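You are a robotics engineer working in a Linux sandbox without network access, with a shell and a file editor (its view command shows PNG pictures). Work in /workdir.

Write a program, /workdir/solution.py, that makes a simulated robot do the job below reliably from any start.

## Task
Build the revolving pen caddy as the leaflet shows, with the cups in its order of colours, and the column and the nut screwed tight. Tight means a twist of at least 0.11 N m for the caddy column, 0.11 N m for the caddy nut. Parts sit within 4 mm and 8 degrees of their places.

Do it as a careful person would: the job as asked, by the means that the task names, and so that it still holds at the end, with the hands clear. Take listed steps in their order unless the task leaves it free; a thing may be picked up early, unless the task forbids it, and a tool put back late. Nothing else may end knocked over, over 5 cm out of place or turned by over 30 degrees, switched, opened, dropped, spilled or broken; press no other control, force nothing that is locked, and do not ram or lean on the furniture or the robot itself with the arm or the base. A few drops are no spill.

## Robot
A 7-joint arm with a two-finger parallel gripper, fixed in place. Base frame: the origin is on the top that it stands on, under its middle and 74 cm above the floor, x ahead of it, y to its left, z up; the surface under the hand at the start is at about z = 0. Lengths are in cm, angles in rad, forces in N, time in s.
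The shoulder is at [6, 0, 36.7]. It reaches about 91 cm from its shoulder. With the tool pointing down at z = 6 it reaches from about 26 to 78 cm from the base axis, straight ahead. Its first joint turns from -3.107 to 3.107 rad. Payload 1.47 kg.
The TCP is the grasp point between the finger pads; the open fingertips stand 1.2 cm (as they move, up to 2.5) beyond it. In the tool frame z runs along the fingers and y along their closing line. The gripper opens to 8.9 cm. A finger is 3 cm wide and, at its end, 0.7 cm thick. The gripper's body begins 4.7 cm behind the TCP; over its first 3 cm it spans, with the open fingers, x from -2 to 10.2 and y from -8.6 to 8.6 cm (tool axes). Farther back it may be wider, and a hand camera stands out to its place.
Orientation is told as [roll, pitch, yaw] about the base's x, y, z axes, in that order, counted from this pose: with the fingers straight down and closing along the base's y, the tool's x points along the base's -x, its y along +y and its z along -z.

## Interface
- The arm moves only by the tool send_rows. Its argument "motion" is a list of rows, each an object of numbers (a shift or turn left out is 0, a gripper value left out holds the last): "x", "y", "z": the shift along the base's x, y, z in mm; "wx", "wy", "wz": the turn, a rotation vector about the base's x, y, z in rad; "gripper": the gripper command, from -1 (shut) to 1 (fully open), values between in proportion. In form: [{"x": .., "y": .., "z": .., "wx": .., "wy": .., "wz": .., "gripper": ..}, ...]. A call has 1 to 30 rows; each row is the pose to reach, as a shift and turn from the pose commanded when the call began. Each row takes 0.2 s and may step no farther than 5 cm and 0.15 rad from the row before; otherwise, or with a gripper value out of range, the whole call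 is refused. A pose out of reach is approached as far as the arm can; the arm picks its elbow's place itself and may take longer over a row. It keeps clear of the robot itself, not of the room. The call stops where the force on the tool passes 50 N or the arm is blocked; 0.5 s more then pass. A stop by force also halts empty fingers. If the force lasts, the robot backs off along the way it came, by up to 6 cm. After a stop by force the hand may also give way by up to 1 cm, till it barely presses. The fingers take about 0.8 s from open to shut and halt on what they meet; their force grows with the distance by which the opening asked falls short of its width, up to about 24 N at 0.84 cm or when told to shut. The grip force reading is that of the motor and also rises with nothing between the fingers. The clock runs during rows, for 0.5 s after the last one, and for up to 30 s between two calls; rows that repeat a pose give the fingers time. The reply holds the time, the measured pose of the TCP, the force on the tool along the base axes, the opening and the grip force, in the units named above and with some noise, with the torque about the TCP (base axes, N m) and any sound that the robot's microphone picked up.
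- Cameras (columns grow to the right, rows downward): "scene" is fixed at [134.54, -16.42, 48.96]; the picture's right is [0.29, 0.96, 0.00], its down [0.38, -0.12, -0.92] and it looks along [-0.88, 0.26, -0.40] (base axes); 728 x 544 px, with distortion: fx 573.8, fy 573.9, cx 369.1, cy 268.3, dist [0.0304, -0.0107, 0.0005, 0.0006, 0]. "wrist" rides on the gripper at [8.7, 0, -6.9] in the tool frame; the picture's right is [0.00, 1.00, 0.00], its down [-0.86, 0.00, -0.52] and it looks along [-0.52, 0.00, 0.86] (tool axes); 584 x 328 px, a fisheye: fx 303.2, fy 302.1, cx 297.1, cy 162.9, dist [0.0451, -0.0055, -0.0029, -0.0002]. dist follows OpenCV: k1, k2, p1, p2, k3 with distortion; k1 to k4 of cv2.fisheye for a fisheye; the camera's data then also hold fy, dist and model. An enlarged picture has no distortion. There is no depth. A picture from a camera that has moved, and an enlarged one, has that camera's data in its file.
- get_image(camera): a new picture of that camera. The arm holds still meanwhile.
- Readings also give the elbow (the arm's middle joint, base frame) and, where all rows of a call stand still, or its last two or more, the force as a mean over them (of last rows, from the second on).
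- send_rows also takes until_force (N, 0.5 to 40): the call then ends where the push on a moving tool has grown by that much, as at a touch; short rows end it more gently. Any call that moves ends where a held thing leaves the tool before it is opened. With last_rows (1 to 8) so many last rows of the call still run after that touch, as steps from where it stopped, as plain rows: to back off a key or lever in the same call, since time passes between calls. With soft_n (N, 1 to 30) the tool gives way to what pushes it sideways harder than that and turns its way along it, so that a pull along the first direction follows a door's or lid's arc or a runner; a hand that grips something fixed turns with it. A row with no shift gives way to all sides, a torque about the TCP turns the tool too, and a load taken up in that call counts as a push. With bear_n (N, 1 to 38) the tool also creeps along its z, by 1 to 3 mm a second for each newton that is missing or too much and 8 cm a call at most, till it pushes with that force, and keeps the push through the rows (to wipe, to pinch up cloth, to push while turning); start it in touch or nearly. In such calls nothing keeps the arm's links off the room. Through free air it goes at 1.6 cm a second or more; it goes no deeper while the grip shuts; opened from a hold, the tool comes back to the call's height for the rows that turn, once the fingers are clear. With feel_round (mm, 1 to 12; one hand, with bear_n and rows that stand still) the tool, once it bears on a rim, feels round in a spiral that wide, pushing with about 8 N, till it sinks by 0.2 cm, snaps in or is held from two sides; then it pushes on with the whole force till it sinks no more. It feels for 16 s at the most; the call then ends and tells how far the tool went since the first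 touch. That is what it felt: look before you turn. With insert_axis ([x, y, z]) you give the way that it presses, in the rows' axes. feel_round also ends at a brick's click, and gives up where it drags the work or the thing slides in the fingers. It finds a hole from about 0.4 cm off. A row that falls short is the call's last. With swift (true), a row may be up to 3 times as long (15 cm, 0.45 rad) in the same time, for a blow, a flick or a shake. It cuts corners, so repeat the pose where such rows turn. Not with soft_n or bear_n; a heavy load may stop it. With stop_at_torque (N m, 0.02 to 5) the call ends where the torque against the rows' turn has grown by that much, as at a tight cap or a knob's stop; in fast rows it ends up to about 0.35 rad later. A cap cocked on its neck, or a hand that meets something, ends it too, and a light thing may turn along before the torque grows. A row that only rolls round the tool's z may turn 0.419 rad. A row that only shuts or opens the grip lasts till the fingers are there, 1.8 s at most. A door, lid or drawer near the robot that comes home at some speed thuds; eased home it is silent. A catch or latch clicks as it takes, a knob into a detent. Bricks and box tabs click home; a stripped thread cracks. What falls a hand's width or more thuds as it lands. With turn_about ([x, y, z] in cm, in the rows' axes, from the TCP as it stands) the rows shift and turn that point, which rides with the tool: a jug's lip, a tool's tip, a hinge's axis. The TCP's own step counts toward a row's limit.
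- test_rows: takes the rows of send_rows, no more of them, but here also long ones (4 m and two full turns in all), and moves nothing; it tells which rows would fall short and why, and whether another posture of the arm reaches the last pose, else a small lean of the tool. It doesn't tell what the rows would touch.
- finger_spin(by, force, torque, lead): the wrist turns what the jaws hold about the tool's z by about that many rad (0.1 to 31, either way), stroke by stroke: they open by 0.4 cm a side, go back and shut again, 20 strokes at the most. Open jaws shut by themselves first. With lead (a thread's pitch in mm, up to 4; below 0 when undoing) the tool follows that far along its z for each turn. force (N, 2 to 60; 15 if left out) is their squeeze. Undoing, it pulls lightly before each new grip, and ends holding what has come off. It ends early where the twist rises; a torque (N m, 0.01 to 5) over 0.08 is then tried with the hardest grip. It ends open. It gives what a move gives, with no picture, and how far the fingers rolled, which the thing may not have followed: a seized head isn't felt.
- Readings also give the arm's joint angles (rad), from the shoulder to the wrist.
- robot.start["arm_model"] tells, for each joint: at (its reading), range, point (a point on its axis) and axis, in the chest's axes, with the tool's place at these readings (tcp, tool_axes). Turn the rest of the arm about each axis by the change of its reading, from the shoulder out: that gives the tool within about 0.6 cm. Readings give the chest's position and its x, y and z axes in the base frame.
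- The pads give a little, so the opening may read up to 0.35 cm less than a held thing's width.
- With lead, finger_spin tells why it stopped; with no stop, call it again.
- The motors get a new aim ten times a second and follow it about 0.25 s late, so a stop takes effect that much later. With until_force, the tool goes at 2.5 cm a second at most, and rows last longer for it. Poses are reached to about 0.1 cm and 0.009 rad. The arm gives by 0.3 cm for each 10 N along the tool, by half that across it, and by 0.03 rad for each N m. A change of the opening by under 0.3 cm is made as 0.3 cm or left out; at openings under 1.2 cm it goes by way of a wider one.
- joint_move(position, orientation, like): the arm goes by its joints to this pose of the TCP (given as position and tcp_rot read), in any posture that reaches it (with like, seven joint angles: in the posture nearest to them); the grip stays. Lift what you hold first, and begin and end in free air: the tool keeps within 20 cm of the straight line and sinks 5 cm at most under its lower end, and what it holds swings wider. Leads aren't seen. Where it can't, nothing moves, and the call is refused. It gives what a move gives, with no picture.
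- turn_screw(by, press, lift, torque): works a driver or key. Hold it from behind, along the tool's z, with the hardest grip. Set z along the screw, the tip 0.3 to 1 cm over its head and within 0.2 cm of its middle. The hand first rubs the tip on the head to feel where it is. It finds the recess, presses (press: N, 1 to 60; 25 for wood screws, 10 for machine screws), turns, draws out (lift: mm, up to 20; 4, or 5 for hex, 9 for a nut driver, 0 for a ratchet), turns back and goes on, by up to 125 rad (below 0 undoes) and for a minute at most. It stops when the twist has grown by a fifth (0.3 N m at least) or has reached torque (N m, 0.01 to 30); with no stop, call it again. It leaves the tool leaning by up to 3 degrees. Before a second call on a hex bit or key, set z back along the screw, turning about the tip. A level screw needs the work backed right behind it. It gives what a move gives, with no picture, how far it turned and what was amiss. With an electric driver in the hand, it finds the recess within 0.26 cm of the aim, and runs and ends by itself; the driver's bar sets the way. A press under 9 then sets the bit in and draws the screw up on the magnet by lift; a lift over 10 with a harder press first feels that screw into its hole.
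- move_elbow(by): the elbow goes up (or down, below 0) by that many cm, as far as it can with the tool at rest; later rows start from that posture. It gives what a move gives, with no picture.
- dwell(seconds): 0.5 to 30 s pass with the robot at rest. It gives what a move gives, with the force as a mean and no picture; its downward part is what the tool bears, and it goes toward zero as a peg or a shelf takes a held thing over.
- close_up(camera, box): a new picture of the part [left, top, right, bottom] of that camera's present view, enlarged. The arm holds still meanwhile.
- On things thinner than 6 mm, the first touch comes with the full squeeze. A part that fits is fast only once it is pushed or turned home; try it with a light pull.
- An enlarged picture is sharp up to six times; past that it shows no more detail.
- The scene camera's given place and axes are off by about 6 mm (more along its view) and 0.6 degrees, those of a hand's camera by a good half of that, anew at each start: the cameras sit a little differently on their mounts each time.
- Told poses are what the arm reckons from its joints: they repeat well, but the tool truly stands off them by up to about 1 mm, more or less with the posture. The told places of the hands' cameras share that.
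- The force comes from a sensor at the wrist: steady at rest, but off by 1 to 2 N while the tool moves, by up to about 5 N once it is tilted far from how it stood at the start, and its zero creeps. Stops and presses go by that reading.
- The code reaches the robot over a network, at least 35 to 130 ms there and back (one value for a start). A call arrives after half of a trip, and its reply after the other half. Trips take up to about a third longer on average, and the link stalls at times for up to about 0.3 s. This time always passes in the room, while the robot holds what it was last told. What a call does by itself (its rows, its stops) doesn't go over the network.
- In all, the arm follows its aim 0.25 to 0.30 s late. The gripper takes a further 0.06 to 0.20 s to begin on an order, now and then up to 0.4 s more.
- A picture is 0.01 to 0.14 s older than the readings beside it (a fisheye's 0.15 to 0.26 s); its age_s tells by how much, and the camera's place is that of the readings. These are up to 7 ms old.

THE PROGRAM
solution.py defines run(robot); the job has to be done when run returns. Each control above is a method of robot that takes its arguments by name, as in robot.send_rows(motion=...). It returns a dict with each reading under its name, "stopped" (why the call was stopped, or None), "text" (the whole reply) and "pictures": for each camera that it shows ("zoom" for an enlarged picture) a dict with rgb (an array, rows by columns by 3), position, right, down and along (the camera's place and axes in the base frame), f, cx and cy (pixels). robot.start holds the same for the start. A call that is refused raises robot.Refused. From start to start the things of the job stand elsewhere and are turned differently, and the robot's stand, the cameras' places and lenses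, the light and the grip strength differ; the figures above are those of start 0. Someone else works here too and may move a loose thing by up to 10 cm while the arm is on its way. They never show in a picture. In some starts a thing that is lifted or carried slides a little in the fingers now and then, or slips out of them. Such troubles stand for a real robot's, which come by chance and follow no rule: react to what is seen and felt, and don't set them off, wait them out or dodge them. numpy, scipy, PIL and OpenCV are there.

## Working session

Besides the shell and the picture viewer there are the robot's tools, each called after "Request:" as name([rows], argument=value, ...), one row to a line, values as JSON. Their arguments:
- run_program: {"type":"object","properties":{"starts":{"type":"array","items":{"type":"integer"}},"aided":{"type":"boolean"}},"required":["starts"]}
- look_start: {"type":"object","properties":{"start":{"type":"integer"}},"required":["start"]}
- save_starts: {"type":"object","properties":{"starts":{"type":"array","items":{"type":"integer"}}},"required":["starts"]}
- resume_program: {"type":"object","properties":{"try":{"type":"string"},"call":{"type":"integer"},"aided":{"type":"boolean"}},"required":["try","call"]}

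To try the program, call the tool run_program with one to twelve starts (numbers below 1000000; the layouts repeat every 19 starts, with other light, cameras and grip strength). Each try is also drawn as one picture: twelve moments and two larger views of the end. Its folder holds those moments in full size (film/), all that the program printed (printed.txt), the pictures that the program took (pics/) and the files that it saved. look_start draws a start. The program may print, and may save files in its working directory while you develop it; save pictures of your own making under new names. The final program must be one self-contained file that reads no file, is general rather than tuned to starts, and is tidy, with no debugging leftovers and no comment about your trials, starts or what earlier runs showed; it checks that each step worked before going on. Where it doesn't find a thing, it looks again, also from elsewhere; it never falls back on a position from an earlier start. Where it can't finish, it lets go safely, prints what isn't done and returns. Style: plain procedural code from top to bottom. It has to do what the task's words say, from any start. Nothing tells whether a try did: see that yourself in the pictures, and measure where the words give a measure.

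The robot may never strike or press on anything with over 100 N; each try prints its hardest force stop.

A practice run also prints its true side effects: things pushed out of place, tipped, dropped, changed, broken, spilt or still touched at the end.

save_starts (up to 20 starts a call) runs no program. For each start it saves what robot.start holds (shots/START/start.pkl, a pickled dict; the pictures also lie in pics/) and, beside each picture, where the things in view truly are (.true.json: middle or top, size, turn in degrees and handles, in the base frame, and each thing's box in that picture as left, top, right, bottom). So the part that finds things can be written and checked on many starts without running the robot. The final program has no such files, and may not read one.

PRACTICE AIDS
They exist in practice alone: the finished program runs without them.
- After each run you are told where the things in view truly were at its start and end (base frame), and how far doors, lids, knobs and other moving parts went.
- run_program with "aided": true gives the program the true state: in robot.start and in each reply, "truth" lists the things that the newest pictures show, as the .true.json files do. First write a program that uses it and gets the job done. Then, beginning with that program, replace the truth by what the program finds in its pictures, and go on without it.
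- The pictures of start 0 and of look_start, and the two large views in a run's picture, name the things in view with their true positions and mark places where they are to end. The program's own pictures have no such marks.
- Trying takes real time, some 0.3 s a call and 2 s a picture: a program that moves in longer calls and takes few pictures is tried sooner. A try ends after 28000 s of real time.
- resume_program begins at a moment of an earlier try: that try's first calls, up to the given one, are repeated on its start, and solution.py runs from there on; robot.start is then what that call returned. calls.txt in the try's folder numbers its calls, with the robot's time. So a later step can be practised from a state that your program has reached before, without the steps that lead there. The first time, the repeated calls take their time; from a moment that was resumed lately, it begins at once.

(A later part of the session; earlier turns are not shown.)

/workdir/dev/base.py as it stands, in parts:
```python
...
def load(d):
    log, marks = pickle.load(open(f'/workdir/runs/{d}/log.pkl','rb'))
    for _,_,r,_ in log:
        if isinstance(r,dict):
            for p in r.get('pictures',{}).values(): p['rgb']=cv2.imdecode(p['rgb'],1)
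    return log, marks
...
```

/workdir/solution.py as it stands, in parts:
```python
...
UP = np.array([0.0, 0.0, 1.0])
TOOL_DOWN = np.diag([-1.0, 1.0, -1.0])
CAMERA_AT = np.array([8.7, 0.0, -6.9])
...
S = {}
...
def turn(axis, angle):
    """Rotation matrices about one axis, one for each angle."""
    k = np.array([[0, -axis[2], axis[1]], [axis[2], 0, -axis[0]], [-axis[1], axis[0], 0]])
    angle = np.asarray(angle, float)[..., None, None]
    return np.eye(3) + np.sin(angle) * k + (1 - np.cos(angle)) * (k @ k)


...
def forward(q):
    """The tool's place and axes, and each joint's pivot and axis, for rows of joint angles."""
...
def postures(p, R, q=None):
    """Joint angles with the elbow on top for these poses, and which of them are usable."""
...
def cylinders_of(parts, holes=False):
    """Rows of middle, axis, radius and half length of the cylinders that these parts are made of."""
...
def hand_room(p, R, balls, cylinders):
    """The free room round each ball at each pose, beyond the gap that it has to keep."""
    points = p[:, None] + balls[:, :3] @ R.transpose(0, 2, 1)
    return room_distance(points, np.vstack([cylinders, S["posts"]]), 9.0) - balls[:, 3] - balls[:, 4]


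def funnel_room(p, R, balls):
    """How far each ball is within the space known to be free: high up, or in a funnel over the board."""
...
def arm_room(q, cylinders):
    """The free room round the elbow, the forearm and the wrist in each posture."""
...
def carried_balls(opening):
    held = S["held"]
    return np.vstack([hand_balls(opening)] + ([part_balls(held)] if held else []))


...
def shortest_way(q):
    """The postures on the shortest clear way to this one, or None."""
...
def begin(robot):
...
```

Request:
run_program(starts=[98,99,100,101,102,103,104,105,106,107])

```text
start 98: the program ran to its end; ended at 1241 s after 639 calls; force stops 0; side effects: none; picture: runs/017_start98/film.png
truly, at the start (base frame, cm): bearing ring middle [33.2, -0.2, 1.5], turned -105.0 degrees; large deck middle [35.4, -13.5, 2.5], turned 90.0 degrees; brass collar middle [55.6, -12.5, 1.4], turned 140.0 degrees; small deck middle [51.4, -3.5, 2.1], turned 90.0 degrees; red pen cup middle [39.9, 22.1, 4.9], turned 14.0 degrees; yellow pen cup middle [52.5, 6.5, 4.9], turned 102.0 degrees; green pen cup middle [46.3, 50.3, 2.4], turned 173.0 degrees; blue pen cup middle [29.4, 39.0, 4.9], turned 90.0 degrees; orange pen cup middle [48.7, 13.9, 4.9], turned 34.0 degrees; clip pot middle [46.2, 22.3, 2.4], turned 0.0 degrees; clip pot middle [56.8, 16.4, 2.4], turned -87.0 degrees; clip pot middle [38.4, 34.6, 2.4], turned 51.0 degrees; clip pot middle [39.1, 0.5, 2.4], turned -91.0 degrees; caddy column middle [46.4, 30.0, 6.8], turned 90.0 degrees; caddy nut middle [33.0, 25.3, 2.4], turned 65.0 degrees; caddy foot middle [36.4, 10.0, 5.0], turned 90.0 degrees
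truly, at the end (base frame, cm): large deck middle [36.4, 9.9, 5.3], turned 110.0 degrees; brass collar middle [36.5, 9.9, 7.4], turned 177.0 degrees; small deck middle [36.4, 9.9, 16.7], turned 155.0 degrees; red pen cup middle [30.2, 11.8, 8.3], turned 70.0 degrees; yellow pen cup middle [32.7, 4.5, 8.3], turned 37.0 degrees; green pen cup middle [40.5, 4.6, 8.3], turned 110.0 degrees; blue pen cup middle [42.7, 12.1, 8.3], turned 76.0 degrees; orange pen cup middle [36.3, 16.4, 8.3], turned 26.0 degrees; clip pot middle [38.0, 13.3, 17.6], turned 32.0 degrees; clip pot middle [39.8, 8.3, 17.6], turned -173.0 degrees; clip pot middle [34.9, 6.6, 17.6], turned 94.0 degrees; clip pot middle [33.0, 11.4, 17.6], turned 14.0 degrees; caddy column middle [36.4, 9.9, 13.5], turned 76.0 degrees; caddy nut middle [36.4, 9.9, 19.8], turned -49.0 degrees; caddy foot middle [36.4, 9.9, 5.0], turned 90.0 degrees; caddy kit board middle [41.4, 10.0, 1.5], turned 90.0 degrees
The caddy is built.

start 99: the program ran to its end; ended at 1001 s after 470 calls; force stops 0; side effects: none; picture: runs/017_start99/film.png
truly, at the start (base frame, cm): bearing ring middle [45.5, -16.8, 1.5], turned 126.0 degrees; large deck middle [25.5, -13.5, 2.5], turned 90.0 degrees; brass collar middle [44.2, -24.5, 1.2], turned 107.0 degrees; small deck middle [41.5, -3.5, 2.1], turned 90.0 degrees; red pen cup middle [23.3, 20.9, 4.9], turned 72.0 degrees; yellow pen cup middle [44.2, 21.4, 4.9], turned 98.0 degrees; green pen cup middle [46.4, 43.3, 4.9], turned 93.0 degrees; blue pen cup middle [19.5, 39.0, 4.9], turned 90.0 degrees; orange pen cup middle [28.6, 38.3, 4.9], turned 140.0 degrees; clip pot middle [38.1, 20.3, 2.4], turned -6.0 degrees; clip pot middle [38.5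, 13.2, 2.4], turned 155.0 degrees; clip pot middle [38.5, 40.7, 2.4], turned 152.0 degrees; clip pot middle [40.9, 28.2, 2.4], turned 179.0 degrees; caddy column middle [36.5, 30.0, 6.8], turned 90.0 degrees; caddy nut middle [38.0, 34.3, 2.4], turned -161.0 degrees; caddy kit board middle [31.5, 10.0, 1.5], turned 90.0 degrees
truly, at the end (base frame, cm): large deck middle [26.5, 10.0, 5.3], turned -169.0 degrees; brass collar middle [26.6, 10.0, 7.4], turned -13.0 degrees; small deck middle [26.5, 10.0, 16.7], turned 154.0 degrees; red pen cup middle [23.7, 4.1, 8.3], turned 136.0 degrees; yellow pen cup middle [31.4, 5.6, 8.3], turned 33.0 degrees; green pen cup middle [32.4, 13.2, 8.3], turned 32.0 degrees; blue pen cup middle [25.3, 16.6, 8.3], turned 60.0 degrees; orange pen cup middle [20.0, 10.8, 8.3], turned 102.0 degrees; clip pot middle [23.3, 11.6, 17.6], turned 85.0 degrees; clip pot middle [25.0, 6.7, 17.6], turned 173.0 degrees; clip pot middle [28.1, 13.3, 17.6], turned 131.0 degrees; clip pot middle [30.0, 8.4, 17.6], turned 163.0 degrees; caddy column middle [26.5, 10.0, 13.5], turned 72.0 degrees; caddy nut middle [26.5, 10.0, 19.8], turned -132.0 degrees; caddy foot middle [26.5, 10.0, 5.0], turned 90.0 degrees; caddy kit board middle [31.5, 10.0, 1.5], turned 90.0 degrees
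The caddy is built.

start 100: the program ran to its end; ended at 1126 s after 585 calls; force stops 0; side effects: none; picture: runs/017_start100/film.png
truly, at the start (base frame, cm): bearing ring middle [51.6, 24.7, 1.2], turned 40.0 degrees; large deck middle [34.6, 8.5, 2.5], turned 135.0 degrees; brass collar middle [23.5, 16.3, 1.4], turned 7.0 degrees; small deck middle [38.9, 26.9, 2.1], turned 135.0 degrees; red pen cup middle [16.9, 43.1, 4.9], turned 66.0 degrees; yellow pen cup middle [6.5, 43.8, 4.9], turned 14.0 degrees; green pen cup middle [1.3, 50.6, 4.9], turned 2.0 degrees; blue pen cup middle [-6.7, 41.4, 4.9], turned 135.0 degrees; orange pen cup middle [8.7, 31.2, 4.9], turned -64.0 degrees; clip pot middle [13.9, 60.3, 2.4], turned -41.0 degrees; clip pot middle [34.2, 43.0, 1.9], turned 69.0 degrees; clip pot middle [33.1, 34.1, 2.4], turned 35.0 degrees; clip pot middle [24.7, 38.3, 2.4], turned 134.0 degrees; caddy column middle [11.6, 47.0, 6.8], turned 135.0 degrees; caddy nut middle [16.3, 52.8, 2.4], turned -161.0 degrees; caddy kit board middle [22.3, 29.4, 1.5], turned 135.0 degrees
truly, at the end (base frame, cm): large deck middle [21.7, 28.7, 5.3], turned 147.0 degrees; brass collar middle [21.7, 28.7, 7.4], turned 17.0 degrees; small deck middle [21.7, 28.7, 16.7], turned -163.0 degrees; red pen cup middle [17.5, 33.9, 8.3], turned 141.0 degrees; yellow pen cup middle [15.6, 26.3, 8.3], turned -75.0 degrees; green pen cup middle [22.1, 22.1, 8.3], turned -19.0 degrees; blue pen cup middle [28.1, 27.0, 8.3], turned 63.0 degrees; orange pen cup middle [25.3, 34.3, 8.3], turned -94.0 degrees; clip pot middle [18.2, 27.6, 17.6], turned 2.0 degrees; clip pot middle [22.8, 25.2, 17.6], turned -16.0 degrees; clip pot middle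 [20.6, 32.3, 17.6], turned 115.0 degrees; clip pot middle [25.3, 29.8, 17.6], turned 43.0 degrees; caddy column middle [21.7, 28.7, 13.5], turned -112.0 degrees; caddy nut middle [21.7, 28.7, 19.8], turned 10.0 degrees; caddy foot middle [21.7, 28.7, 5.0], turned 132.0 degrees; caddy kit board middle [22.3, 29.4, 1.5], turned 135.0 degrees
Trying again: the pot is not in the fingers
Trying again: the orange cup does not sit in its place
Trying again: the nut is not in the fingers
The caddy is built.

start 101: the program ran to its end; ended at 25 s after 26 calls; force stops 0; side effects: none; picture: runs/017_start101/film.png
truly, at the start (base frame, cm): bearing ring middle [74.5, 20.7, 1.5], turned 22.0 degrees; large deck middle [73.5, 5.5, 2.5], turned -180.0 degrees; brass collar middle [80.1, 27.9, 1.4], turned -70.0 degrees; small deck middle [63.9, 25.1, 2.1], turned 86.0 degrees; red pen cup middle [37.4, 22.8, 4.9], turned 16.0 degrees; yellow pen cup middle [30.0, -0.5, 4.9], turned -180.0 degrees; green pen cup middle [26.6, 27.2, 4.9], turned -83.0 degrees; blue pen cup middle [21.0, -0.5, 4.9], turned -180.0 degrees; orange pen cup middle [19.0, 5.7, 4.9], turned 177.0 degrees; clip pot middle [60.3, 0.5, 2.4], turned -164.0 degrees; clip pot middle [19.8, 21.9, 2.4], turned 101.0 degrees; clip pot middle [53.1, 17.9, 2.4], turned -139.0 degrees; clip pot middle [37.5, 12.9, 2.4], turned 120.0 degrees; caddy column middle [30.0, 16.5, 6.8], turned -180.0 degrees; caddy nut middle [38.7, 2.1, 2.4], turned -56.0 degrees; caddy foot middle [50.0, 6.5, 5.0], turned -180.0 degrees
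truly, at the end (base frame, cm): bearing ring middle [74.5, 20.7, 1.5], turned 22.0 degrees; large deck middle [73.5, 5.5, 2.5], turned -180.0 degrees; brass collar middle [80.1, 27.9, 1.4], turned -70.0 degrees; small deck middle [63.9, 25.1, 2.1], turned 86.0 degrees; red pen cup middle [37.4, 22.8, 4.9], turned 16.0 degrees; yellow pen cup middle [30.0, -0.5, 4.9], turned -180.0 degrees; green pen cup middle [26.6, 27.2, 4.9], turned -83.0 degrees; blue pen cup middle [21.0, -0.5, 4.9], turned -180.0 degrees; orange pen cup middle [19.0, 5.7, 4.9], turned 177.0 degrees; clip pot middle [60.3, 0.5, 2.4], turned -164.0 degrees; clip pot middle [19.8, 21.9, 2.4], turned 101.0 degrees; clip pot middle [53.1, 17.9, 2.4], turned -139.0 degrees; clip pot middle [37.5, 12.9, 2.4], turned 120.0 degrees; caddy column middle [30.0, 16.5, 6.8], turned -180.0 degrees; caddy nut middle [38.7, 2.1, 2.4], turned -56.0 degrees; caddy foot middle [50.0, 6.5, 5.0], turned -180.0 degrees
Trying again: the kit's board is not to be seen
Trying again: the kit's board is not to be seen
Trying again: the kit's board is not to be seen
Trying again: the kit's board is not to be seen
Trying again: the kit's board is not to be seen
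Trying again: the kit's board is not to be seen
Trying again: the kit's board is not to be seen
Trying again: the kit's board is not to be seen
Trying again: the kit's board is not to be seen
Trying again: the kit's board is not to be seen
Trying again: the kit's board is not to be seen
Trying again: the kit's board is not to be seen
Gave up: the kit's board is not to be seen
Not done: foot, ring, large deck, collar, column, blue cup, green cup, yellow cup, red cup, orange cup, small deck, nut, pot, pot, pot, pot

start 102: the program ran to its end; ended at 1169 s after 541 calls; force stops 0; side effects: none; picture: runs/017_start102/film.png
truly, at the start (base frame, cm): bearing ring middle [43.9, 7.2, 1.5], turned 179.0 degrees; large deck middle [25.5, -13.5, 2.5], turned 90.0 degrees; brass collar middle [30.4, 0.5, 1.4], turned 117.0 degrees; small deck middle [41.5, -3.5, 2.1], turned 90.0 degrees; red pen cup middle [40.3, 18.0, 4.9], turned 30.0 degrees; yellow pen cup middle [24.1, 31.7, 4.9], turned 104.0 degrees; green pen cup middle [40.7, 41.5, 4.9], turned -10.0 degrees; blue pen cup middle [19.5, 39.0, 4.9], turned 90.0 degrees; orange pen cup middle [21.9, 20.7, 4.9], turned 159.0 degrees; clip pot middle [44.5, -27.3, 1.6], turned -2.0 degrees; clip pot middle [39.9, 35.4, 2.4], turned 76.0 degrees; clip pot middle [31.7, 22.0, 2.4], turned -44.0 degrees; clip pot middle [40.8, 24.7, 2.4], turned -94.0 degrees; caddy column middle [36.5, 30.0, 6.8], turned 90.0 degrees; caddy nut middle [35.2, 35.1, 2.4], turned 111.0 degrees; caddy kit board middle [31.5, 10.0, 1.5], turned 90.0 degrees
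truly, at the end (base frame, cm): large deck middle [26.5, 10.0, 5.3], turned 119.0 degrees; brass collar middle [26.5, 10.0, 7.4], turned 146.0 degrees; small deck middle [26.5, 10.0, 16.7], turned 164.0 degrees; red pen cup middle [20.0, 10.9, 8.3], turned 21.0 degrees; yellow pen cup middle [23.6, 4.1, 8.3], turned -19.0 degrees; green pen cup middle [31.3, 5.4, 8.3], turned -6.0 degrees; blue pen cup middle [32.3, 13.2, 8.3], turned 39.0 degrees; orange pen cup middle [25.3, 16.6, 8.3], turned 158.0 degrees; clip pot middle [22.9, 11.1, 17.6], turned -176.0 degrees; clip pot middle [30.1, 9.1, 17.6], turned -35.0 degrees; clip pot middle [25.4, 6.5, 17.6], turned -22.0 degrees; clip pot middle [27.5, 13.7, 17.6], turned -100.0 degrees; caddy column middle [26.5, 10.0, 13.5], turned 76.0 degrees; caddy nut middle [26.5, 10.0, 19.8], turned 18.0 degrees; caddy foot middle [26.5, 10.0, 5.0], turned 90.0 degrees; caddy kit board middle [31.5, 10.0, 1.5], turned 90.0 degrees
The caddy is built.

start 103: the program ran to its end; ended at 1044 s after 490 calls; force stops 0; side effects: none; picture: runs/017_start103/film.png
truly, at the start (base frame, cm): bearing ring middle [52.1, -16.2, 1.5], turned -80.0 degrees; large deck middle [30.5, -13.5, 2.5], turned 90.0 degrees; brass collar middle [54.2, -22.3, 1.0], turned 110.0 degrees; small deck middle [46.5, -3.5, 2.1], turned 90.0 degrees; red pen cup middle [51.2, 39.3, 4.9], turned -144.0 degrees; yellow pen cup middle [26.0, 27.4, 4.9], turned -1.0 degrees; green pen cup middle [34.9, 39.0, 4.9], turned -163.0 degrees; blue pen cup middle [24.5, 39.0, 4.9], turned 90.0 degrees; orange pen cup middle [51.2, 31.6, 4.9], turned 95.0 degrees; clip pot middle [51.7, 25.8, 2.4], turned -83.0 degrees; clip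 pot middle [45.2, 15.0, 2.4], turned -34.0 degrees; clip pot middle [54.4, 20.1, 1.9], turned -154.0 degrees; clip pot middle [34.1, 20.3, 2.4], turned -120.0 degrees; caddy column middle [41.5, 30.0, 6.8], turned 90.0 degrees; caddy nut middle [40.3, 5.3, 2.4], turned -168.0 degrees; leaflet middle [5.4, 36.6, 13.7], turned 110.0 degrees
truly, at the end (base frame, cm): large deck middle [31.5, 10.0, 5.3], turned 111.0 degrees; brass collar middle [31.5, 10.0, 7.4], turned 153.0 degrees; small deck middle [31.5, 10.0, 16.7], turned 165.0 degrees; red pen cup middle [25.1, 11.6, 8.3], turned 78.0 degrees; yellow pen cup middle [28.0, 4.4, 8.3], turned 93.0 degrees; green pen cup middle [35.7, 4.8, 8.3], turned -163.0 degrees; blue pen cup middle [37.7, 12.4, 8.3], turned 11.0 degrees; orange pen cup middle [31.2, 16.5, 8.3], turned 95.0 degrees; clip pot middle [35.2, 9.0, 17.6], turned -169.0 degrees; clip pot middle [32.5, 13.7, 17.6], turned 54.0 degrees; clip pot middle [28.0, 10.9, 17.6], turned -172.0 degrees; clip pot middle [30.6, 6.5, 17.6], turned -127.0 degrees; caddy column middle [31.5, 10.0, 13.5], turned 173.0 degrees; caddy nut middle [31.5, 10.0, 19.8], turned 115.0 degrees; caddy foot middle [31.5, 10.0, 5.0], turned 90.0 degrees; caddy kit board middle [36.5, 10.0, 1.5], turned 90.0 degrees
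The caddy is built.

start 104: the program ran to its end; ended at 1194 s after 602 calls; force stops 0; side effects: none; picture: runs/017_start104/film.png
truly, at the start (base frame, cm): bearing ring middle [55.5, -49.8, 1.5], turned 135.0 degrees; large deck middle [41.7, -62.2, 2.5], turned 135.0 degrees; brass collar middle [66.3, -53.6, 1.0], turned -155.0 degrees; small deck middle [46.0, -43.8, 2.1], turned 135.0 degrees; red pen cup middle [24.0, -19.2, 4.9], turned 136.0 degrees; yellow pen cup middle [34.9, -37.7, 4.9], turned 116.0 degrees; green pen cup middle [8.3, -16.9, 4.9], turned -107.0 degrees; blue pen cup middle [0.4, -29.3, 4.9], turned 135.0 degrees; orange pen cup middle [17.3, -34.5, 4.9], turned 40.0 degrees; clip pot middle [43.7, -28.3, 1.6], turned 140.0 degrees; clip pot middle [10.9, -26.9, 2.4], turned 54.0 degrees; clip pot middle [32.8, -51.3, 2.4], turned -145.0 degrees; clip pot middle [24.3, -8.8, 1.6], turned 139.0 degrees; caddy column middle [18.7, -23.7, 6.8], turned 135.0 degrees; caddy nut middle [-3.1, -22.6, 1.5], turned 138.0 degrees
truly, at the end (base frame, cm): large deck middle [25.8, -44.9, 5.3], turned 170.0 degrees; brass collar middle [25.8, -44.9, 7.4], turned -5.0 degrees; small deck middle [25.9, -44.9, 16.7], turned 152.0 degrees; red pen cup middle [20.0, -41.8, 8.3], turned -164.0 degrees; yellow pen cup middle [21.1, -49.5, 8.3], turned 74.0 degrees; green pen cup middle [28.7, -50.9, 8.3], turned -158.0 degrees; blue pen cup middle [32.3, -43.9, 8.3], turned -175.0 degrees; orange pen cup middle [26.9, -38.4, 8.3], turned 49.0 degrees; clip pot middle [22.6, -43.2, 17.6], turned 92.0 degrees; clip pot middle [29.1, -46.7, 17.6], turned 7.0 degrees; clip pot middle [24.1, -48.2, 17.6], turned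 -64.0 degrees; clip pot middle [27.6, -41.6, 17.6], turned -83.0 degrees; caddy column middle [25.8, -44.9, 13.5], turned 126.0 degrees; caddy nut middle [25.8, -44.9, 19.8], turned 148.0 degrees; caddy kit board middle [29.4, -41.4, 1.5], turned 135.0 degrees; yellow school t-shirt middle [30.2, -87.3, 3.2], its own corners (two of the hem, then the upper outer ends) [[25.2, -94.4, 0.2], [29.3, -87.6, 0.1], [40.6, -90.9, 0.1], [20.9, -86.1, 0.1]], the middle of its top edge [38.5, -82.9, 0.2], 20% lying open
Trying again: there is no way to set the collar down
The caddy is built.

start 105: the program ran to its end; ended at 1191 s after 583 calls; force stops 0; side effects: none; picture: runs/017_start105/film.png
truly, at the start (base frame, cm): bearing ring middle [52.8, 23.2, 1.5], turned -144.0 degrees; large deck middle [73.5, 5.5, 2.5], turned -180.0 degrees; brass collar middle [84.8, 22.1, 1.1], turned 77.0 degrees; small deck middle [63.5, 21.5, 2.1], turned -180.0 degrees; red pen cup middle [21.0, 8.0, 4.9], turned -180.0 degrees; yellow pen cup middle [28.1, 0.4, 4.9], turned -65.0 degrees; green pen cup middle [36.0, 18.3, 4.9], turned -37.0 degrees; blue pen cup middle [21.0, -0.5, 4.9], turned 180.0 degrees; orange pen cup middle [23.3, 27.2, 4.9], turned 159.0 degrees; clip pot middle [39.0, 10.5, 2.4], turned -157.0 degrees; clip pot middle [43.2, 19.5, 2.4], turned -93.0 degrees; clip pot middle [31.5, 31.0, 1.6], turned -4.0 degrees; clip pot middle [35.2, 1.6, 2.4], turned -173.0 degrees; caddy column middle [30.0, 16.5, 6.8], turned -180.0 degrees; caddy nut middle [12.5, 23.1, 1.5], turned 172.0 degrees; leaflet middle [23.2, -23.4, 13.3], turned -179.0 degrees
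truly, at the end (base frame, cm): large deck middle [50.0, 6.5, 5.3], turned 170.0 degrees; brass collar middle [50.0, 6.5, 7.4], turned 74.0 degrees; small deck middle [50.0, 6.5, 16.7], turned 149.0 degrees; red pen cup middle [44.1, 9.6, 8.3], turned -131.0 degrees; yellow pen cup middle [45.3, 2.0, 8.3], turned 175.0 degrees; green pen cup middle [52.8, 0.6, 8.3], turned -34.0 degrees; blue pen cup middle [56.6, 7.5, 8.3], turned -163.0 degrees; orange pen cup middle [51.2, 13.0, 8.3], turned 119.0 degrees; clip pot middle [46.8, 8.5, 17.6], turned -89.0 degrees; clip pot middle [53.2, 4.6, 17.6], turned -148.0 degrees; clip pot middle [51.9, 9.7, 17.6], turned -71.0 degrees; clip pot middle [48.1, 3.3, 17.6], turned 104.0 degrees; caddy column middle [50.0, 6.5, 13.5], turned 159.0 degrees; caddy nut middle [50.0, 6.5, 19.8], turned -88.0 degrees; caddy kit board middle [50.0, 11.5, 1.5], turned 180.0 degrees; leaflet middle [23.2, -23.4, 13.3], turned -179.0 degrees
Trying again: the fingers missed the blue cup
The caddy is built.

start 106: the program ran to its end; ended at 1265 s after 623 calls; force stops 0; side effects: none; picture: runs/017_start106/film.png
truly, at the start (base frame, cm): bearing ring middle [55.8, 15.9, 1.5], turned -145.0 degrees; large deck middle [34.6, 8.5, 2.5], turned 135.0 degrees; brass collar middle [47.7, 14.7, 1.4], turned -125.0 degrees; small deck middle [38.9, 26.9, 2.1], turned 135.0 degrees; red pen cup middle [4.1, 40.4, 4.9], turned -64.0 degrees; yellow pen cup middle [-0.9, 32.9, 4.9], turned -148.0 degrees; green pen cup middle [26.0, 48.1, 4.9], turned -87.0 degrees; blue pen cup middle [-6.7, 41.4, 4.9], turned 135.0 degrees; orange pen cup middle [3.4, 57.3, 4.9], turned 27.0 degrees; clip pot middle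 [43.7, 19.0, 2.4], turned 37.0 degrees; clip pot middle [16.0, 60.5, 2.0], turned -50.0 degrees; clip pot middle [11.2, 36.0, 2.4], turned -100.0 degrees; clip pot middle [5.3, 64.7, 1.6], turned 47.0 degrees; caddy column middle [11.6, 47.0, 6.8], turned 135.0 degrees; caddy nut middle [16.5, 43.6, 2.4], turned -31.0 degrees; caddy kit board middle [22.3, 29.4, 1.5], turned 135.0 degrees
truly, at the end (base frame, cm): large deck middle [21.0, 29.0, 5.3], turned 144.0 degrees; brass collar middle [21.1, 29.0, 7.4], turned -91.0 degrees; small deck middle [21.0, 29.0, 16.7], turned 113.0 degrees; red pen cup middle [17.1, 34.4, 8.3], turned -89.0 degrees; yellow pen cup middle [14.7, 26.9, 8.3], turned -130.0 degrees; green pen cup middle [21.1, 22.4, 8.3], turned 174.0 degrees; blue pen cup middle [27.3, 27.0, 8.3], turned 74.0 degrees; orange pen cup middle [24.9, 34.4, 8.3], turned -4.0 degrees; clip pot middle [22.5, 25.6, 17.6], turned 117.0 degrees; clip pot middle [17.6, 27.6, 17.6], turned -90.0 degrees; clip pot middle [24.5, 30.5, 17.6], turned -170.0 degrees; clip pot middle [19.5, 32.5, 17.6], turned -15.0 degrees; caddy column middle [21.0, 29.0, 13.5], turned 121.0 degrees; caddy nut middle [21.0, 29.0, 19.8], turned -154.0 degrees; caddy foot middle [21.0, 29.0, 5.0], turned 127.0 degrees; caddy kit board middle [22.3, 29.4, 1.5], turned 135.0 degrees
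Trying again: the fingers missed the red cup
Trying again: the fingers missed the nut
The caddy is built.

start 107: the program ran to its end; ended at 1009 s after 489 calls; force stops 0; side effects: none; picture: runs/017_start107/film.png
truly, at the start (base frame, cm): bearing ring middle [47.6, -15.9, 1.5], turned 14.0 degrees; large deck middle [30.5, -13.5, 2.5], turned 90.0 degrees; brass collar middle [43.4, 8.2, 1.4], turned -120.0 degrees; small deck middle [46.5, -3.5, 2.1], turned 90.0 degrees; red pen cup middle [32.4, 20.6, 4.9], turned 8.0 degrees; yellow pen cup middle [42.8, 23.8, 4.9], turned 63.0 degrees; green pen cup middle [44.9, 43.4, 4.9], turned -68.0 degrees; blue pen cup middle [24.5, 39.0, 4.9], turned 90.0 degrees; orange pen cup middle [33.1, 28.2, 4.9], turned 170.0 degrees; clip pot middle [48.9, 14.1, 2.4], turned 169.0 degrees; clip pot middle [41.3, 34.5, 2.4], turned -99.0 degrees; clip pot middle [51.8, 19.1, 2.4], turned 179.0 degrees; clip pot middle [35.1, 40.3, 2.4], turned -39.0 degrees; caddy column middle [41.5, 30.0, 6.8], turned 90.0 degrees; caddy nut middle [52.0, 39.3, 2.4], turned -34.0 degrees; leaflet middle [5.1, 45.6, 13.3], turned 83.0 degrees
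truly, at the end (base frame, cm): large deck middle [31.5, 10.0, 5.3], turned 108.0 degrees; brass collar middle [31.5, 10.0, 7.4], turned -116.0 degrees; small deck middle [31.5, 10.0, 16.7], turned 166.0 degrees; red pen cup middle [25.2, 12.0, 8.3], turned -25.0 degrees; yellow pen cup middle [27.6, 4.7, 8.3], turned 168.0 degrees; green pen cup middle [35.4, 4.6, 8.3], turned -81.0 degrees; blue pen cup middle [37.8, 12.1, 8.3], turned 10.0 degrees; orange pen cup middle [31.5, 16.7, 8.3], turned -175.0 degrees; clip pot middle [32.4, 13.6, 17.6], turned -121.0 degrees; clip pot middle [35.2, 9.1, 17.6], turned 150.0 degrees; clip pot middle [30.6, 6.5, 17.6], turned 97.0 degrees; clip pot middle [28.0, 10.9, 17.6], turned 4.0 degrees; caddy column middle [31.5, 10.0, 13.5], turned -52.0 degrees; caddy nut middle [31.5, 10.0, 19.8], turned 113.0 degrees; caddy foot middle [31.5, 10.0, 5.0], turned 90.0 degrees; caddy kit board middle [36.5, 10.0, 1.5], turned 90.0 degrees
The caddy is built.
```

```bash
cd /workdir; cp solution.py dev/solution_017.py; ls runs/017_start101 runs/017_start101/pics; cat runs/017_start101/calls.txt | cut -c1-260
```

```text
runs/017_start101:
calls.txt
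film
film.png
pics
printed.txt
solution.py

runs/017_start101/pics:
000_scene.json
000_scene.png
000_wrist.json
000_wrist.png
1 1.8 s send_rows
2 3.3 s send_rows
3 4.2 s send_rows
4 5.0 s send_rows
5 6.0 s send_rows
6 6.8 s send_rows
7 7.8 s send_rows
8 8.6 s send_rows
9 9.6 s send_rows
10 10.4 s send_rows
11 11.4 s send_rows
12 12.2 s send_rows
13 13.2 s send_rows
14 14.0 s send_rows
15 14.9 s send_rows
16 15.7 s send_rows
17 16.7 s send_rows
18 17.6 s send_rows
19 18.5 s send_rows
20 19.4 s send_rows
21 20.3 s send_rows
22 21.1 s send_rows
23 22.1 s send_rows
24 22.9 s send_rows
25 23.9 s send_rows
26 24.8 s send_rows
```

View /workdir/runs/017_start101/film.png

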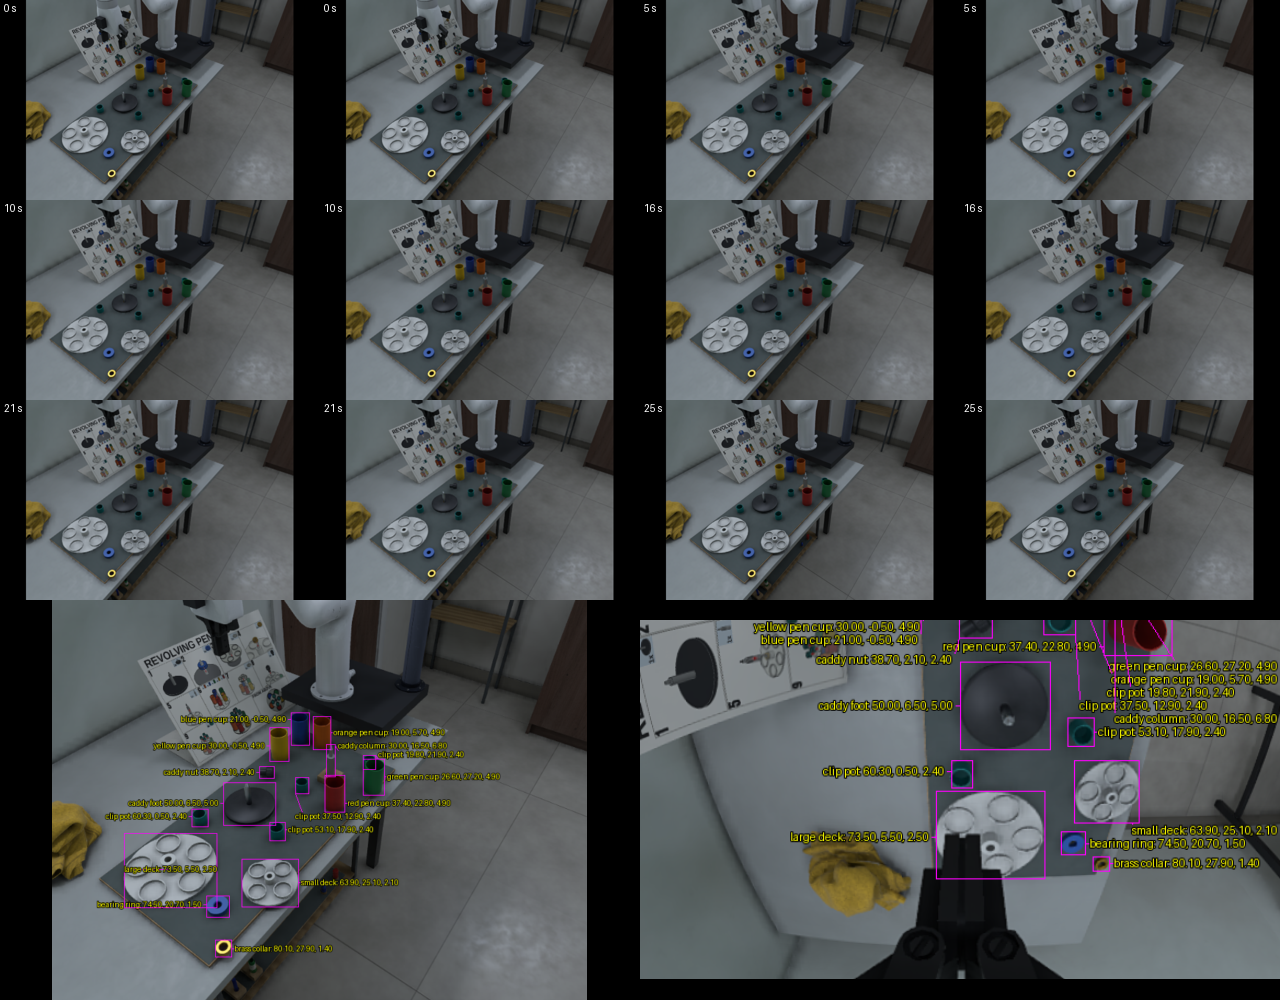

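Request:
save_starts(starts=[101])

```text
shots/101: start.pkl, pics/000_scene.true.json, pics/000_wrist.true.json
```

```bash
cd /workdir && cat > dev/t_first.py <<'EOF'
import pickle,sys,numpy as np
src=open('solution.py').read()
exec(src)
class R0:
    Refused=ValueError
for n in sys.argv[1:]:
    r=R0(); r.start=pickle.load(open(f'shots/{n}/start.pkl','rb'))
    begin(r)
    print(n,'p',S['p'],'q',S['q'],'chest',r.start['chest position'], r.start['chest axes'])
    print('zero',S['zero']); print('range',S['range'].tolist()); print('pivots',S['pivots'].round(2).tolist()); print('tcp',S['tcp'])
    print('fk',forward(S['q'])[0])
    q,u=postures(np.r_[S['p'][:2],40.],S['R'],S['q'][None]); print(q,u)
    S['q']=q[0]; S['p']=np.r_[S['p'][:2],40.]; S['opening']=0.0
    side=np.sign(S['p'][1]) or 1.0
    for bearing in side*np.radians((45,0,-45,-72,72)):
        R = turn(UP, bearing) @ turn(np.array([1.0, 0.0, 0.0]), -0.45) @ turn(UP, np.pi / 2) @ TOOL_DOWN
        p = S["pivots"][0] * [1, 1, 0] + turn(UP, bearing) @ [44, 0, 56] - R @ CAMERA_AT
        q,u=postures(p[None],R[None])
        cyl=cylinders_of([]);balls=carried_balls(0.0)
        print(round(np.degrees(bearing)),p.round(1),q.round(2),u,hand_room(p[None],R[None],balls,cyl).min().round(1),funnel_room(p[None],R[None],balls).min().round(1),arm_room(q,cyl).round(1),shortest_way(q[0]) is not None)
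EOF
python dev/t_first.py 101 6
```

```text
101 p [45.98  1.   31.03] q [-1.623  0.874  1.939  2.251 -0.817  1.381 -2.452] chest [-0.01, 0.0, 36.69] [[1.0, 0.0, 0.0], [0.0, 1.0, 0.0], [0.0, 0.0, 1.0]]
zero [-1.62351  0.87406  1.93993  2.252   -0.81594  1.38021 -2.45131]
range [[-3.05433, 3.05433], [-2.02458, 2.05949], [-3.05433, 3.05433], [-0.05236, 3.15905], [-3.05433, 3.05433], [-1.65806, 3.10669], [-3.05433, 3.05433]]
pivots [[5.99, 0.0, 36.69], [5.99, 0.0, 36.69], [4.8, -22.44, 55.5], [9.76, -21.48, 56.95], [40.1, -3.85, 55.68], [40.1, -3.85, 55.68], [45.97, 0.98, 45.98]]
tcp [45.97  0.99 31.  ]
fk [[45.9983435   0.93795296 30.9950702 ]]
[[-1.60923626  0.84475056  2.0884975   2.0520974  -0.70755254  1.59135601
  -2.4867923 ]] [False]
45 [33.7 34.5 46. ] [[ 1.13 -0.04 -0.    1.74 -0.42  1.6   1.93]] [ True] 34.4 14.3 [14.] False
0 [50.   4.8 46. ] [[ 0.34 -0.04 -0.    1.74 -0.42  1.6   1.93]] [ True] 43.2 14.3 [17.1] False
-45 [ 40.5 -27.7  46. ] [[-0.44 -0.04 -0.    1.74 -0.42  1.6   1.93]] [ True] 43.2 14.3 [19.2] False
-72 [ 24.2 -40.4  46. ] [[-0.91 -0.04 -0.    1.74 -0.42  1.6   1.93]] [ True] 43.2 14.3 [19.4] False
72 [15.  43.3 46. ] [[ 1.6  -0.04 -0.    1.74 -0.42  1.6   1.93]] [ True] 23.4 14.3 [7.1] False
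6 p [46.03 -5.02 31.64] q [-1.642 -0.894  1.199  2.227  0.827  1.412  2.342] chest [-0.0, -0.01, 36.7] [[1.0, 0.0, 0.0], [0.0, 1.0, 0.0], [0.0, 0.0, 1.0]]
zero [-1.64305 -0.89431  1.19956  2.22634  0.82711  1.41232  2.34258]
range [[-3.05433, 3.05433], [-2.02458, 2.05949], [-3.05433, 3.05433], [-0.05236, 3.15905], [-3.05433, 3.05433], [-1.65806, 3.10669], [-3.05433, 3.05433]]
pivots [[6.0, -0.01, 36.7], [6.0, -0.01, 36.7], [7.65, 22.78, 55.05], [12.44, 21.24, 56.53], [40.72, 0.41, 56.32], [40.72, 0.41, 56.32], [46.03, -5.03, 46.62]]
tcp [46.03 -5.03 31.64]
fk [[46.01778533 -5.01751379 31.64003162]]
[[-1.633726   -0.82734743  1.06422165  2.04316981  0.69948002  1.58078405
   2.39832972]] [False]
-45 [ 40.5 -27.7  46. ] [[-0.44 -0.04 -0.    1.74 -0.42  1.6   1.93]] [ True] 43.2 14.3 [19.2] True
0 [50.   4.8 46. ] [[ 0.34 -0.04 -0.    1.74 -0.42  1.6   1.93]] [ True] 43.2 14.3 [17.1] True
45 [33.7 34.5 46. ] [[ 1.13 -0.04 -0.    1.74 -0.42  1.6   1.93]] [ True] 34.4 14.3 [14.] True
72 [15.  43.3 46. ] [[ 1.6  -0.04 -0.    1.74 -0.42  1.6   1.93]] [ True] 23.4 14.3 [7.1] True
-72 [ 24.2 -40.4  46. ] [[-0.91 -0.04 -0.    1.74 -0.42  1.6   1.93]] [ True] 43.2 14.3 [19.4] True
```

Request:
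save_starts(starts=[200,201,202,203,204,205,206,207,208,209,210,211,212,213,214,215,216,217,218,219])

```text
shots/200: start.pkl, pics/000_scene.true.json, pics/000_wrist.true.json
shots/201: start.pkl, pics/000_scene.true.json, pics/000_wrist.true.json
shots/202: start.pkl, pics/000_scene.true.json, pics/000_wrist.true.json
shots/203: start.pkl, pics/000_scene.true.json, pics/000_wrist.true.json
shots/204: start.pkl, pics/000_scene.true.json, pics/000_wrist.true.json
shots/205: start.pkl, pics/000_scene.true.json, pics/000_wrist.true.json
shots/206: start.pkl, pics/000_scene.true.json, pics/000_wrist.true.json
shots/207: start.pkl, pics/000_scene.true.json, pics/000_wrist.true.json
shots/208: start.pkl, pics/000_scene.true.json, pics/000_wrist.true.json
shots/209: start.pkl, pics/000_scene.true.json, pics/000_wrist.true.json
shots/210: start.pkl, pics/000_scene.true.json, pics/000_wrist.true.json
shots/211: start.pkl, pics/000_scene.true.json, pics/000_wrist.true.json
shots/212: start.pkl, pics/000_scene.true.json, pics/000_wrist.true.json
shots/213: start.pkl, pics/000_scene.true.json, pics/000_wrist.true.json
shots/214: start.pkl, pics/000_scene.true.json, pics/000_wrist.true.json
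shots/215: start.pkl, pics/000_scene.true.json, pics/000_wrist.true.json
shots/216: start.pkl, pics/000_scene.true.json, pics/000_wrist.true.json
shots/217: start.pkl, pics/000_scene.true.json, pics/000_wrist.true.json
shots/218: start.pkl, pics/000_scene.true.json, pics/000_wrist.true.json
shots/219: start.pkl, pics/000_scene.true.json, pics/000_wrist.true.json
```

Request:
save_starts(starts=[220,221,222,223,224,225,226,227,228,229,230,231,232,233,234,235,236,237,238,239])

```text
shots/220: start.pkl, pics/000_scene.true.json, pics/000_wrist.true.json
shots/221: start.pkl, pics/000_scene.true.json, pics/000_wrist.true.json
shots/222: start.pkl, pics/000_scene.true.json, pics/000_wrist.true.json
shots/223: start.pkl, pics/000_scene.true.json, pics/000_wrist.true.json
shots/224: start.pkl, pics/000_scene.true.json, pics/000_wrist.true.json
shots/225: start.pkl, pics/000_scene.true.json, pics/000_wrist.true.json
shots/226: start.pkl, pics/000_scene.true.json, pics/000_wrist.true.json
shots/227: start.pkl, pics/000_scene.true.json, pics/000_wrist.true.json
shots/228: start.pkl, pics/000_scene.true.json, pics/000_wrist.true.json
shots/229: start.pkl, pics/000_scene.true.json, pics/000_wrist.true.json
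shots/230: start.pkl, pics/000_scene.true.json, pics/000_wrist.true.json
shots/231: start.pkl, pics/000_scene.true.json, pics/000_wrist.true.json
shots/232: start.pkl, pics/000_scene.true.json, pics/000_wrist.true.json
shots/233: start.pkl, pics/000_scene.true.json, pics/000_wrist.true.json
shots/234: start.pkl, pics/000_scene.true.json, pics/000_wrist.true.json
shots/235: start.pkl, pics/000_scene.true.json, pics/000_wrist.true.json
shots/236: start.pkl, pics/000_scene.true.json, pics/000_wrist.true.json
shots/237: start.pkl, pics/000_scene.true.json, pics/000_wrist.true.json
shots/238: start.pkl, pics/000_scene.true.json, pics/000_wrist.true.json
shots/239: start.pkl, pics/000_scene.true.json, pics/000_wrist.true.json
```

Request:
save_starts(starts=[240,241,242,243,244,245,246,247,248,249,250,251,252,253,254,255,256,257,258,259])

```text
shots/240: start.pkl, pics/000_scene.true.json, pics/000_wrist.true.json
shots/241: start.pkl, pics/000_scene.true.json, pics/000_wrist.true.json
shots/242: start.pkl, pics/000_scene.true.json, pics/000_wrist.true.json
shots/243: start.pkl, pics/000_scene.true.json, pics/000_wrist.true.json
shots/244: start.pkl, pics/000_scene.true.json, pics/000_wrist.true.json
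shots/245: start.pkl, pics/000_scene.true.json, pics/000_wrist.true.json
shots/246: start.pkl, pics/000_scene.true.json, pics/000_wrist.true.json
shots/247: start.pkl, pics/000_scene.true.json, pics/000_wrist.true.json
shots/248: start.pkl, pics/000_scene.true.json, pics/000_wrist.true.json
shots/249: start.pkl, pics/000_scene.true.json, pics/000_wrist.true.json
shots/250: start.pkl, pics/000_scene.true.json, pics/000_wrist.true.json
shots/251: start.pkl, pics/000_scene.true.json, pics/000_wrist.true.json
shots/252: start.pkl, pics/000_scene.true.json, pics/000_wrist.true.json
shots/253: start.pkl, pics/000_scene.true.json, pics/000_wrist.true.json
shots/254: start.pkl, pics/000_scene.true.json, pics/000_wrist.true.json
shots/255: start.pkl, pics/000_scene.true.json, pics/000_wrist.true.json
shots/256: start.pkl, pics/000_scene.true.json, pics/000_wrist.true.json
shots/257: start.pkl, pics/000_scene.true.json, pics/000_wrist.true.json
shots/258: start.pkl, pics/000_scene.true.json, pics/000_wrist.true.json
shots/259: start.pkl, pics/000_scene.true.json, pics/000_wrist.true.json
```

Request:
save_starts(starts=[260,261,262,263,264,265,266,267,268,269,270,271,272,273,274,275,276,277,278,279])

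```text
shots/260: start.pkl, pics/000_scene.true.json, pics/000_wrist.true.json
shots/261: start.pkl, pics/000_scene.true.json, pics/000_wrist.true.json
shots/262: start.pkl, pics/000_scene.true.json, pics/000_wrist.true.json
shots/263: start.pkl, pics/000_scene.true.json, pics/000_wrist.true.json
shots/264: start.pkl, pics/000_scene.true.json, pics/000_wrist.true.json
shots/265: start.pkl, pics/000_scene.true.json, pics/000_wrist.true.json
shots/266: start.pkl, pics/000_scene.true.json, pics/000_wrist.true.json
shots/267: start.pkl, pics/000_scene.true.json, pics/000_wrist.true.json
shots/268: start.pkl, pics/000_scene.true.json, pics/000_wrist.true.json
shots/269: start.pkl, pics/000_scene.true.json, pics/000_wrist.true.json
shots/270: start.pkl, pics/000_scene.true.json, pics/000_wrist.true.json
shots/271: start.pkl, pics/000_scene.true.json, pics/000_wrist.true.json
shots/272: start.pkl, pics/000_scene.true.json, pics/000_wrist.true.json
shots/273: start.pkl, pics/000_scene.true.json, pics/000_wrist.true.json
shots/274: start.pkl, pics/000_scene.true.json, pics/000_wrist.true.json
shots/275: start.pkl, pics/000_scene.true.json, pics/000_wrist.true.json
shots/276: start.pkl, pics/000_scene.true.json, pics/000_wrist.true.json
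shots/277: start.pkl, pics/000_scene.true.json, pics/000_wrist.true.json
shots/278: start.pkl, pics/000_scene.true.json, pics/000_wrist.true.json
shots/279: start.pkl, pics/000_scene.true.json, pics/000_wrist.true.json
```

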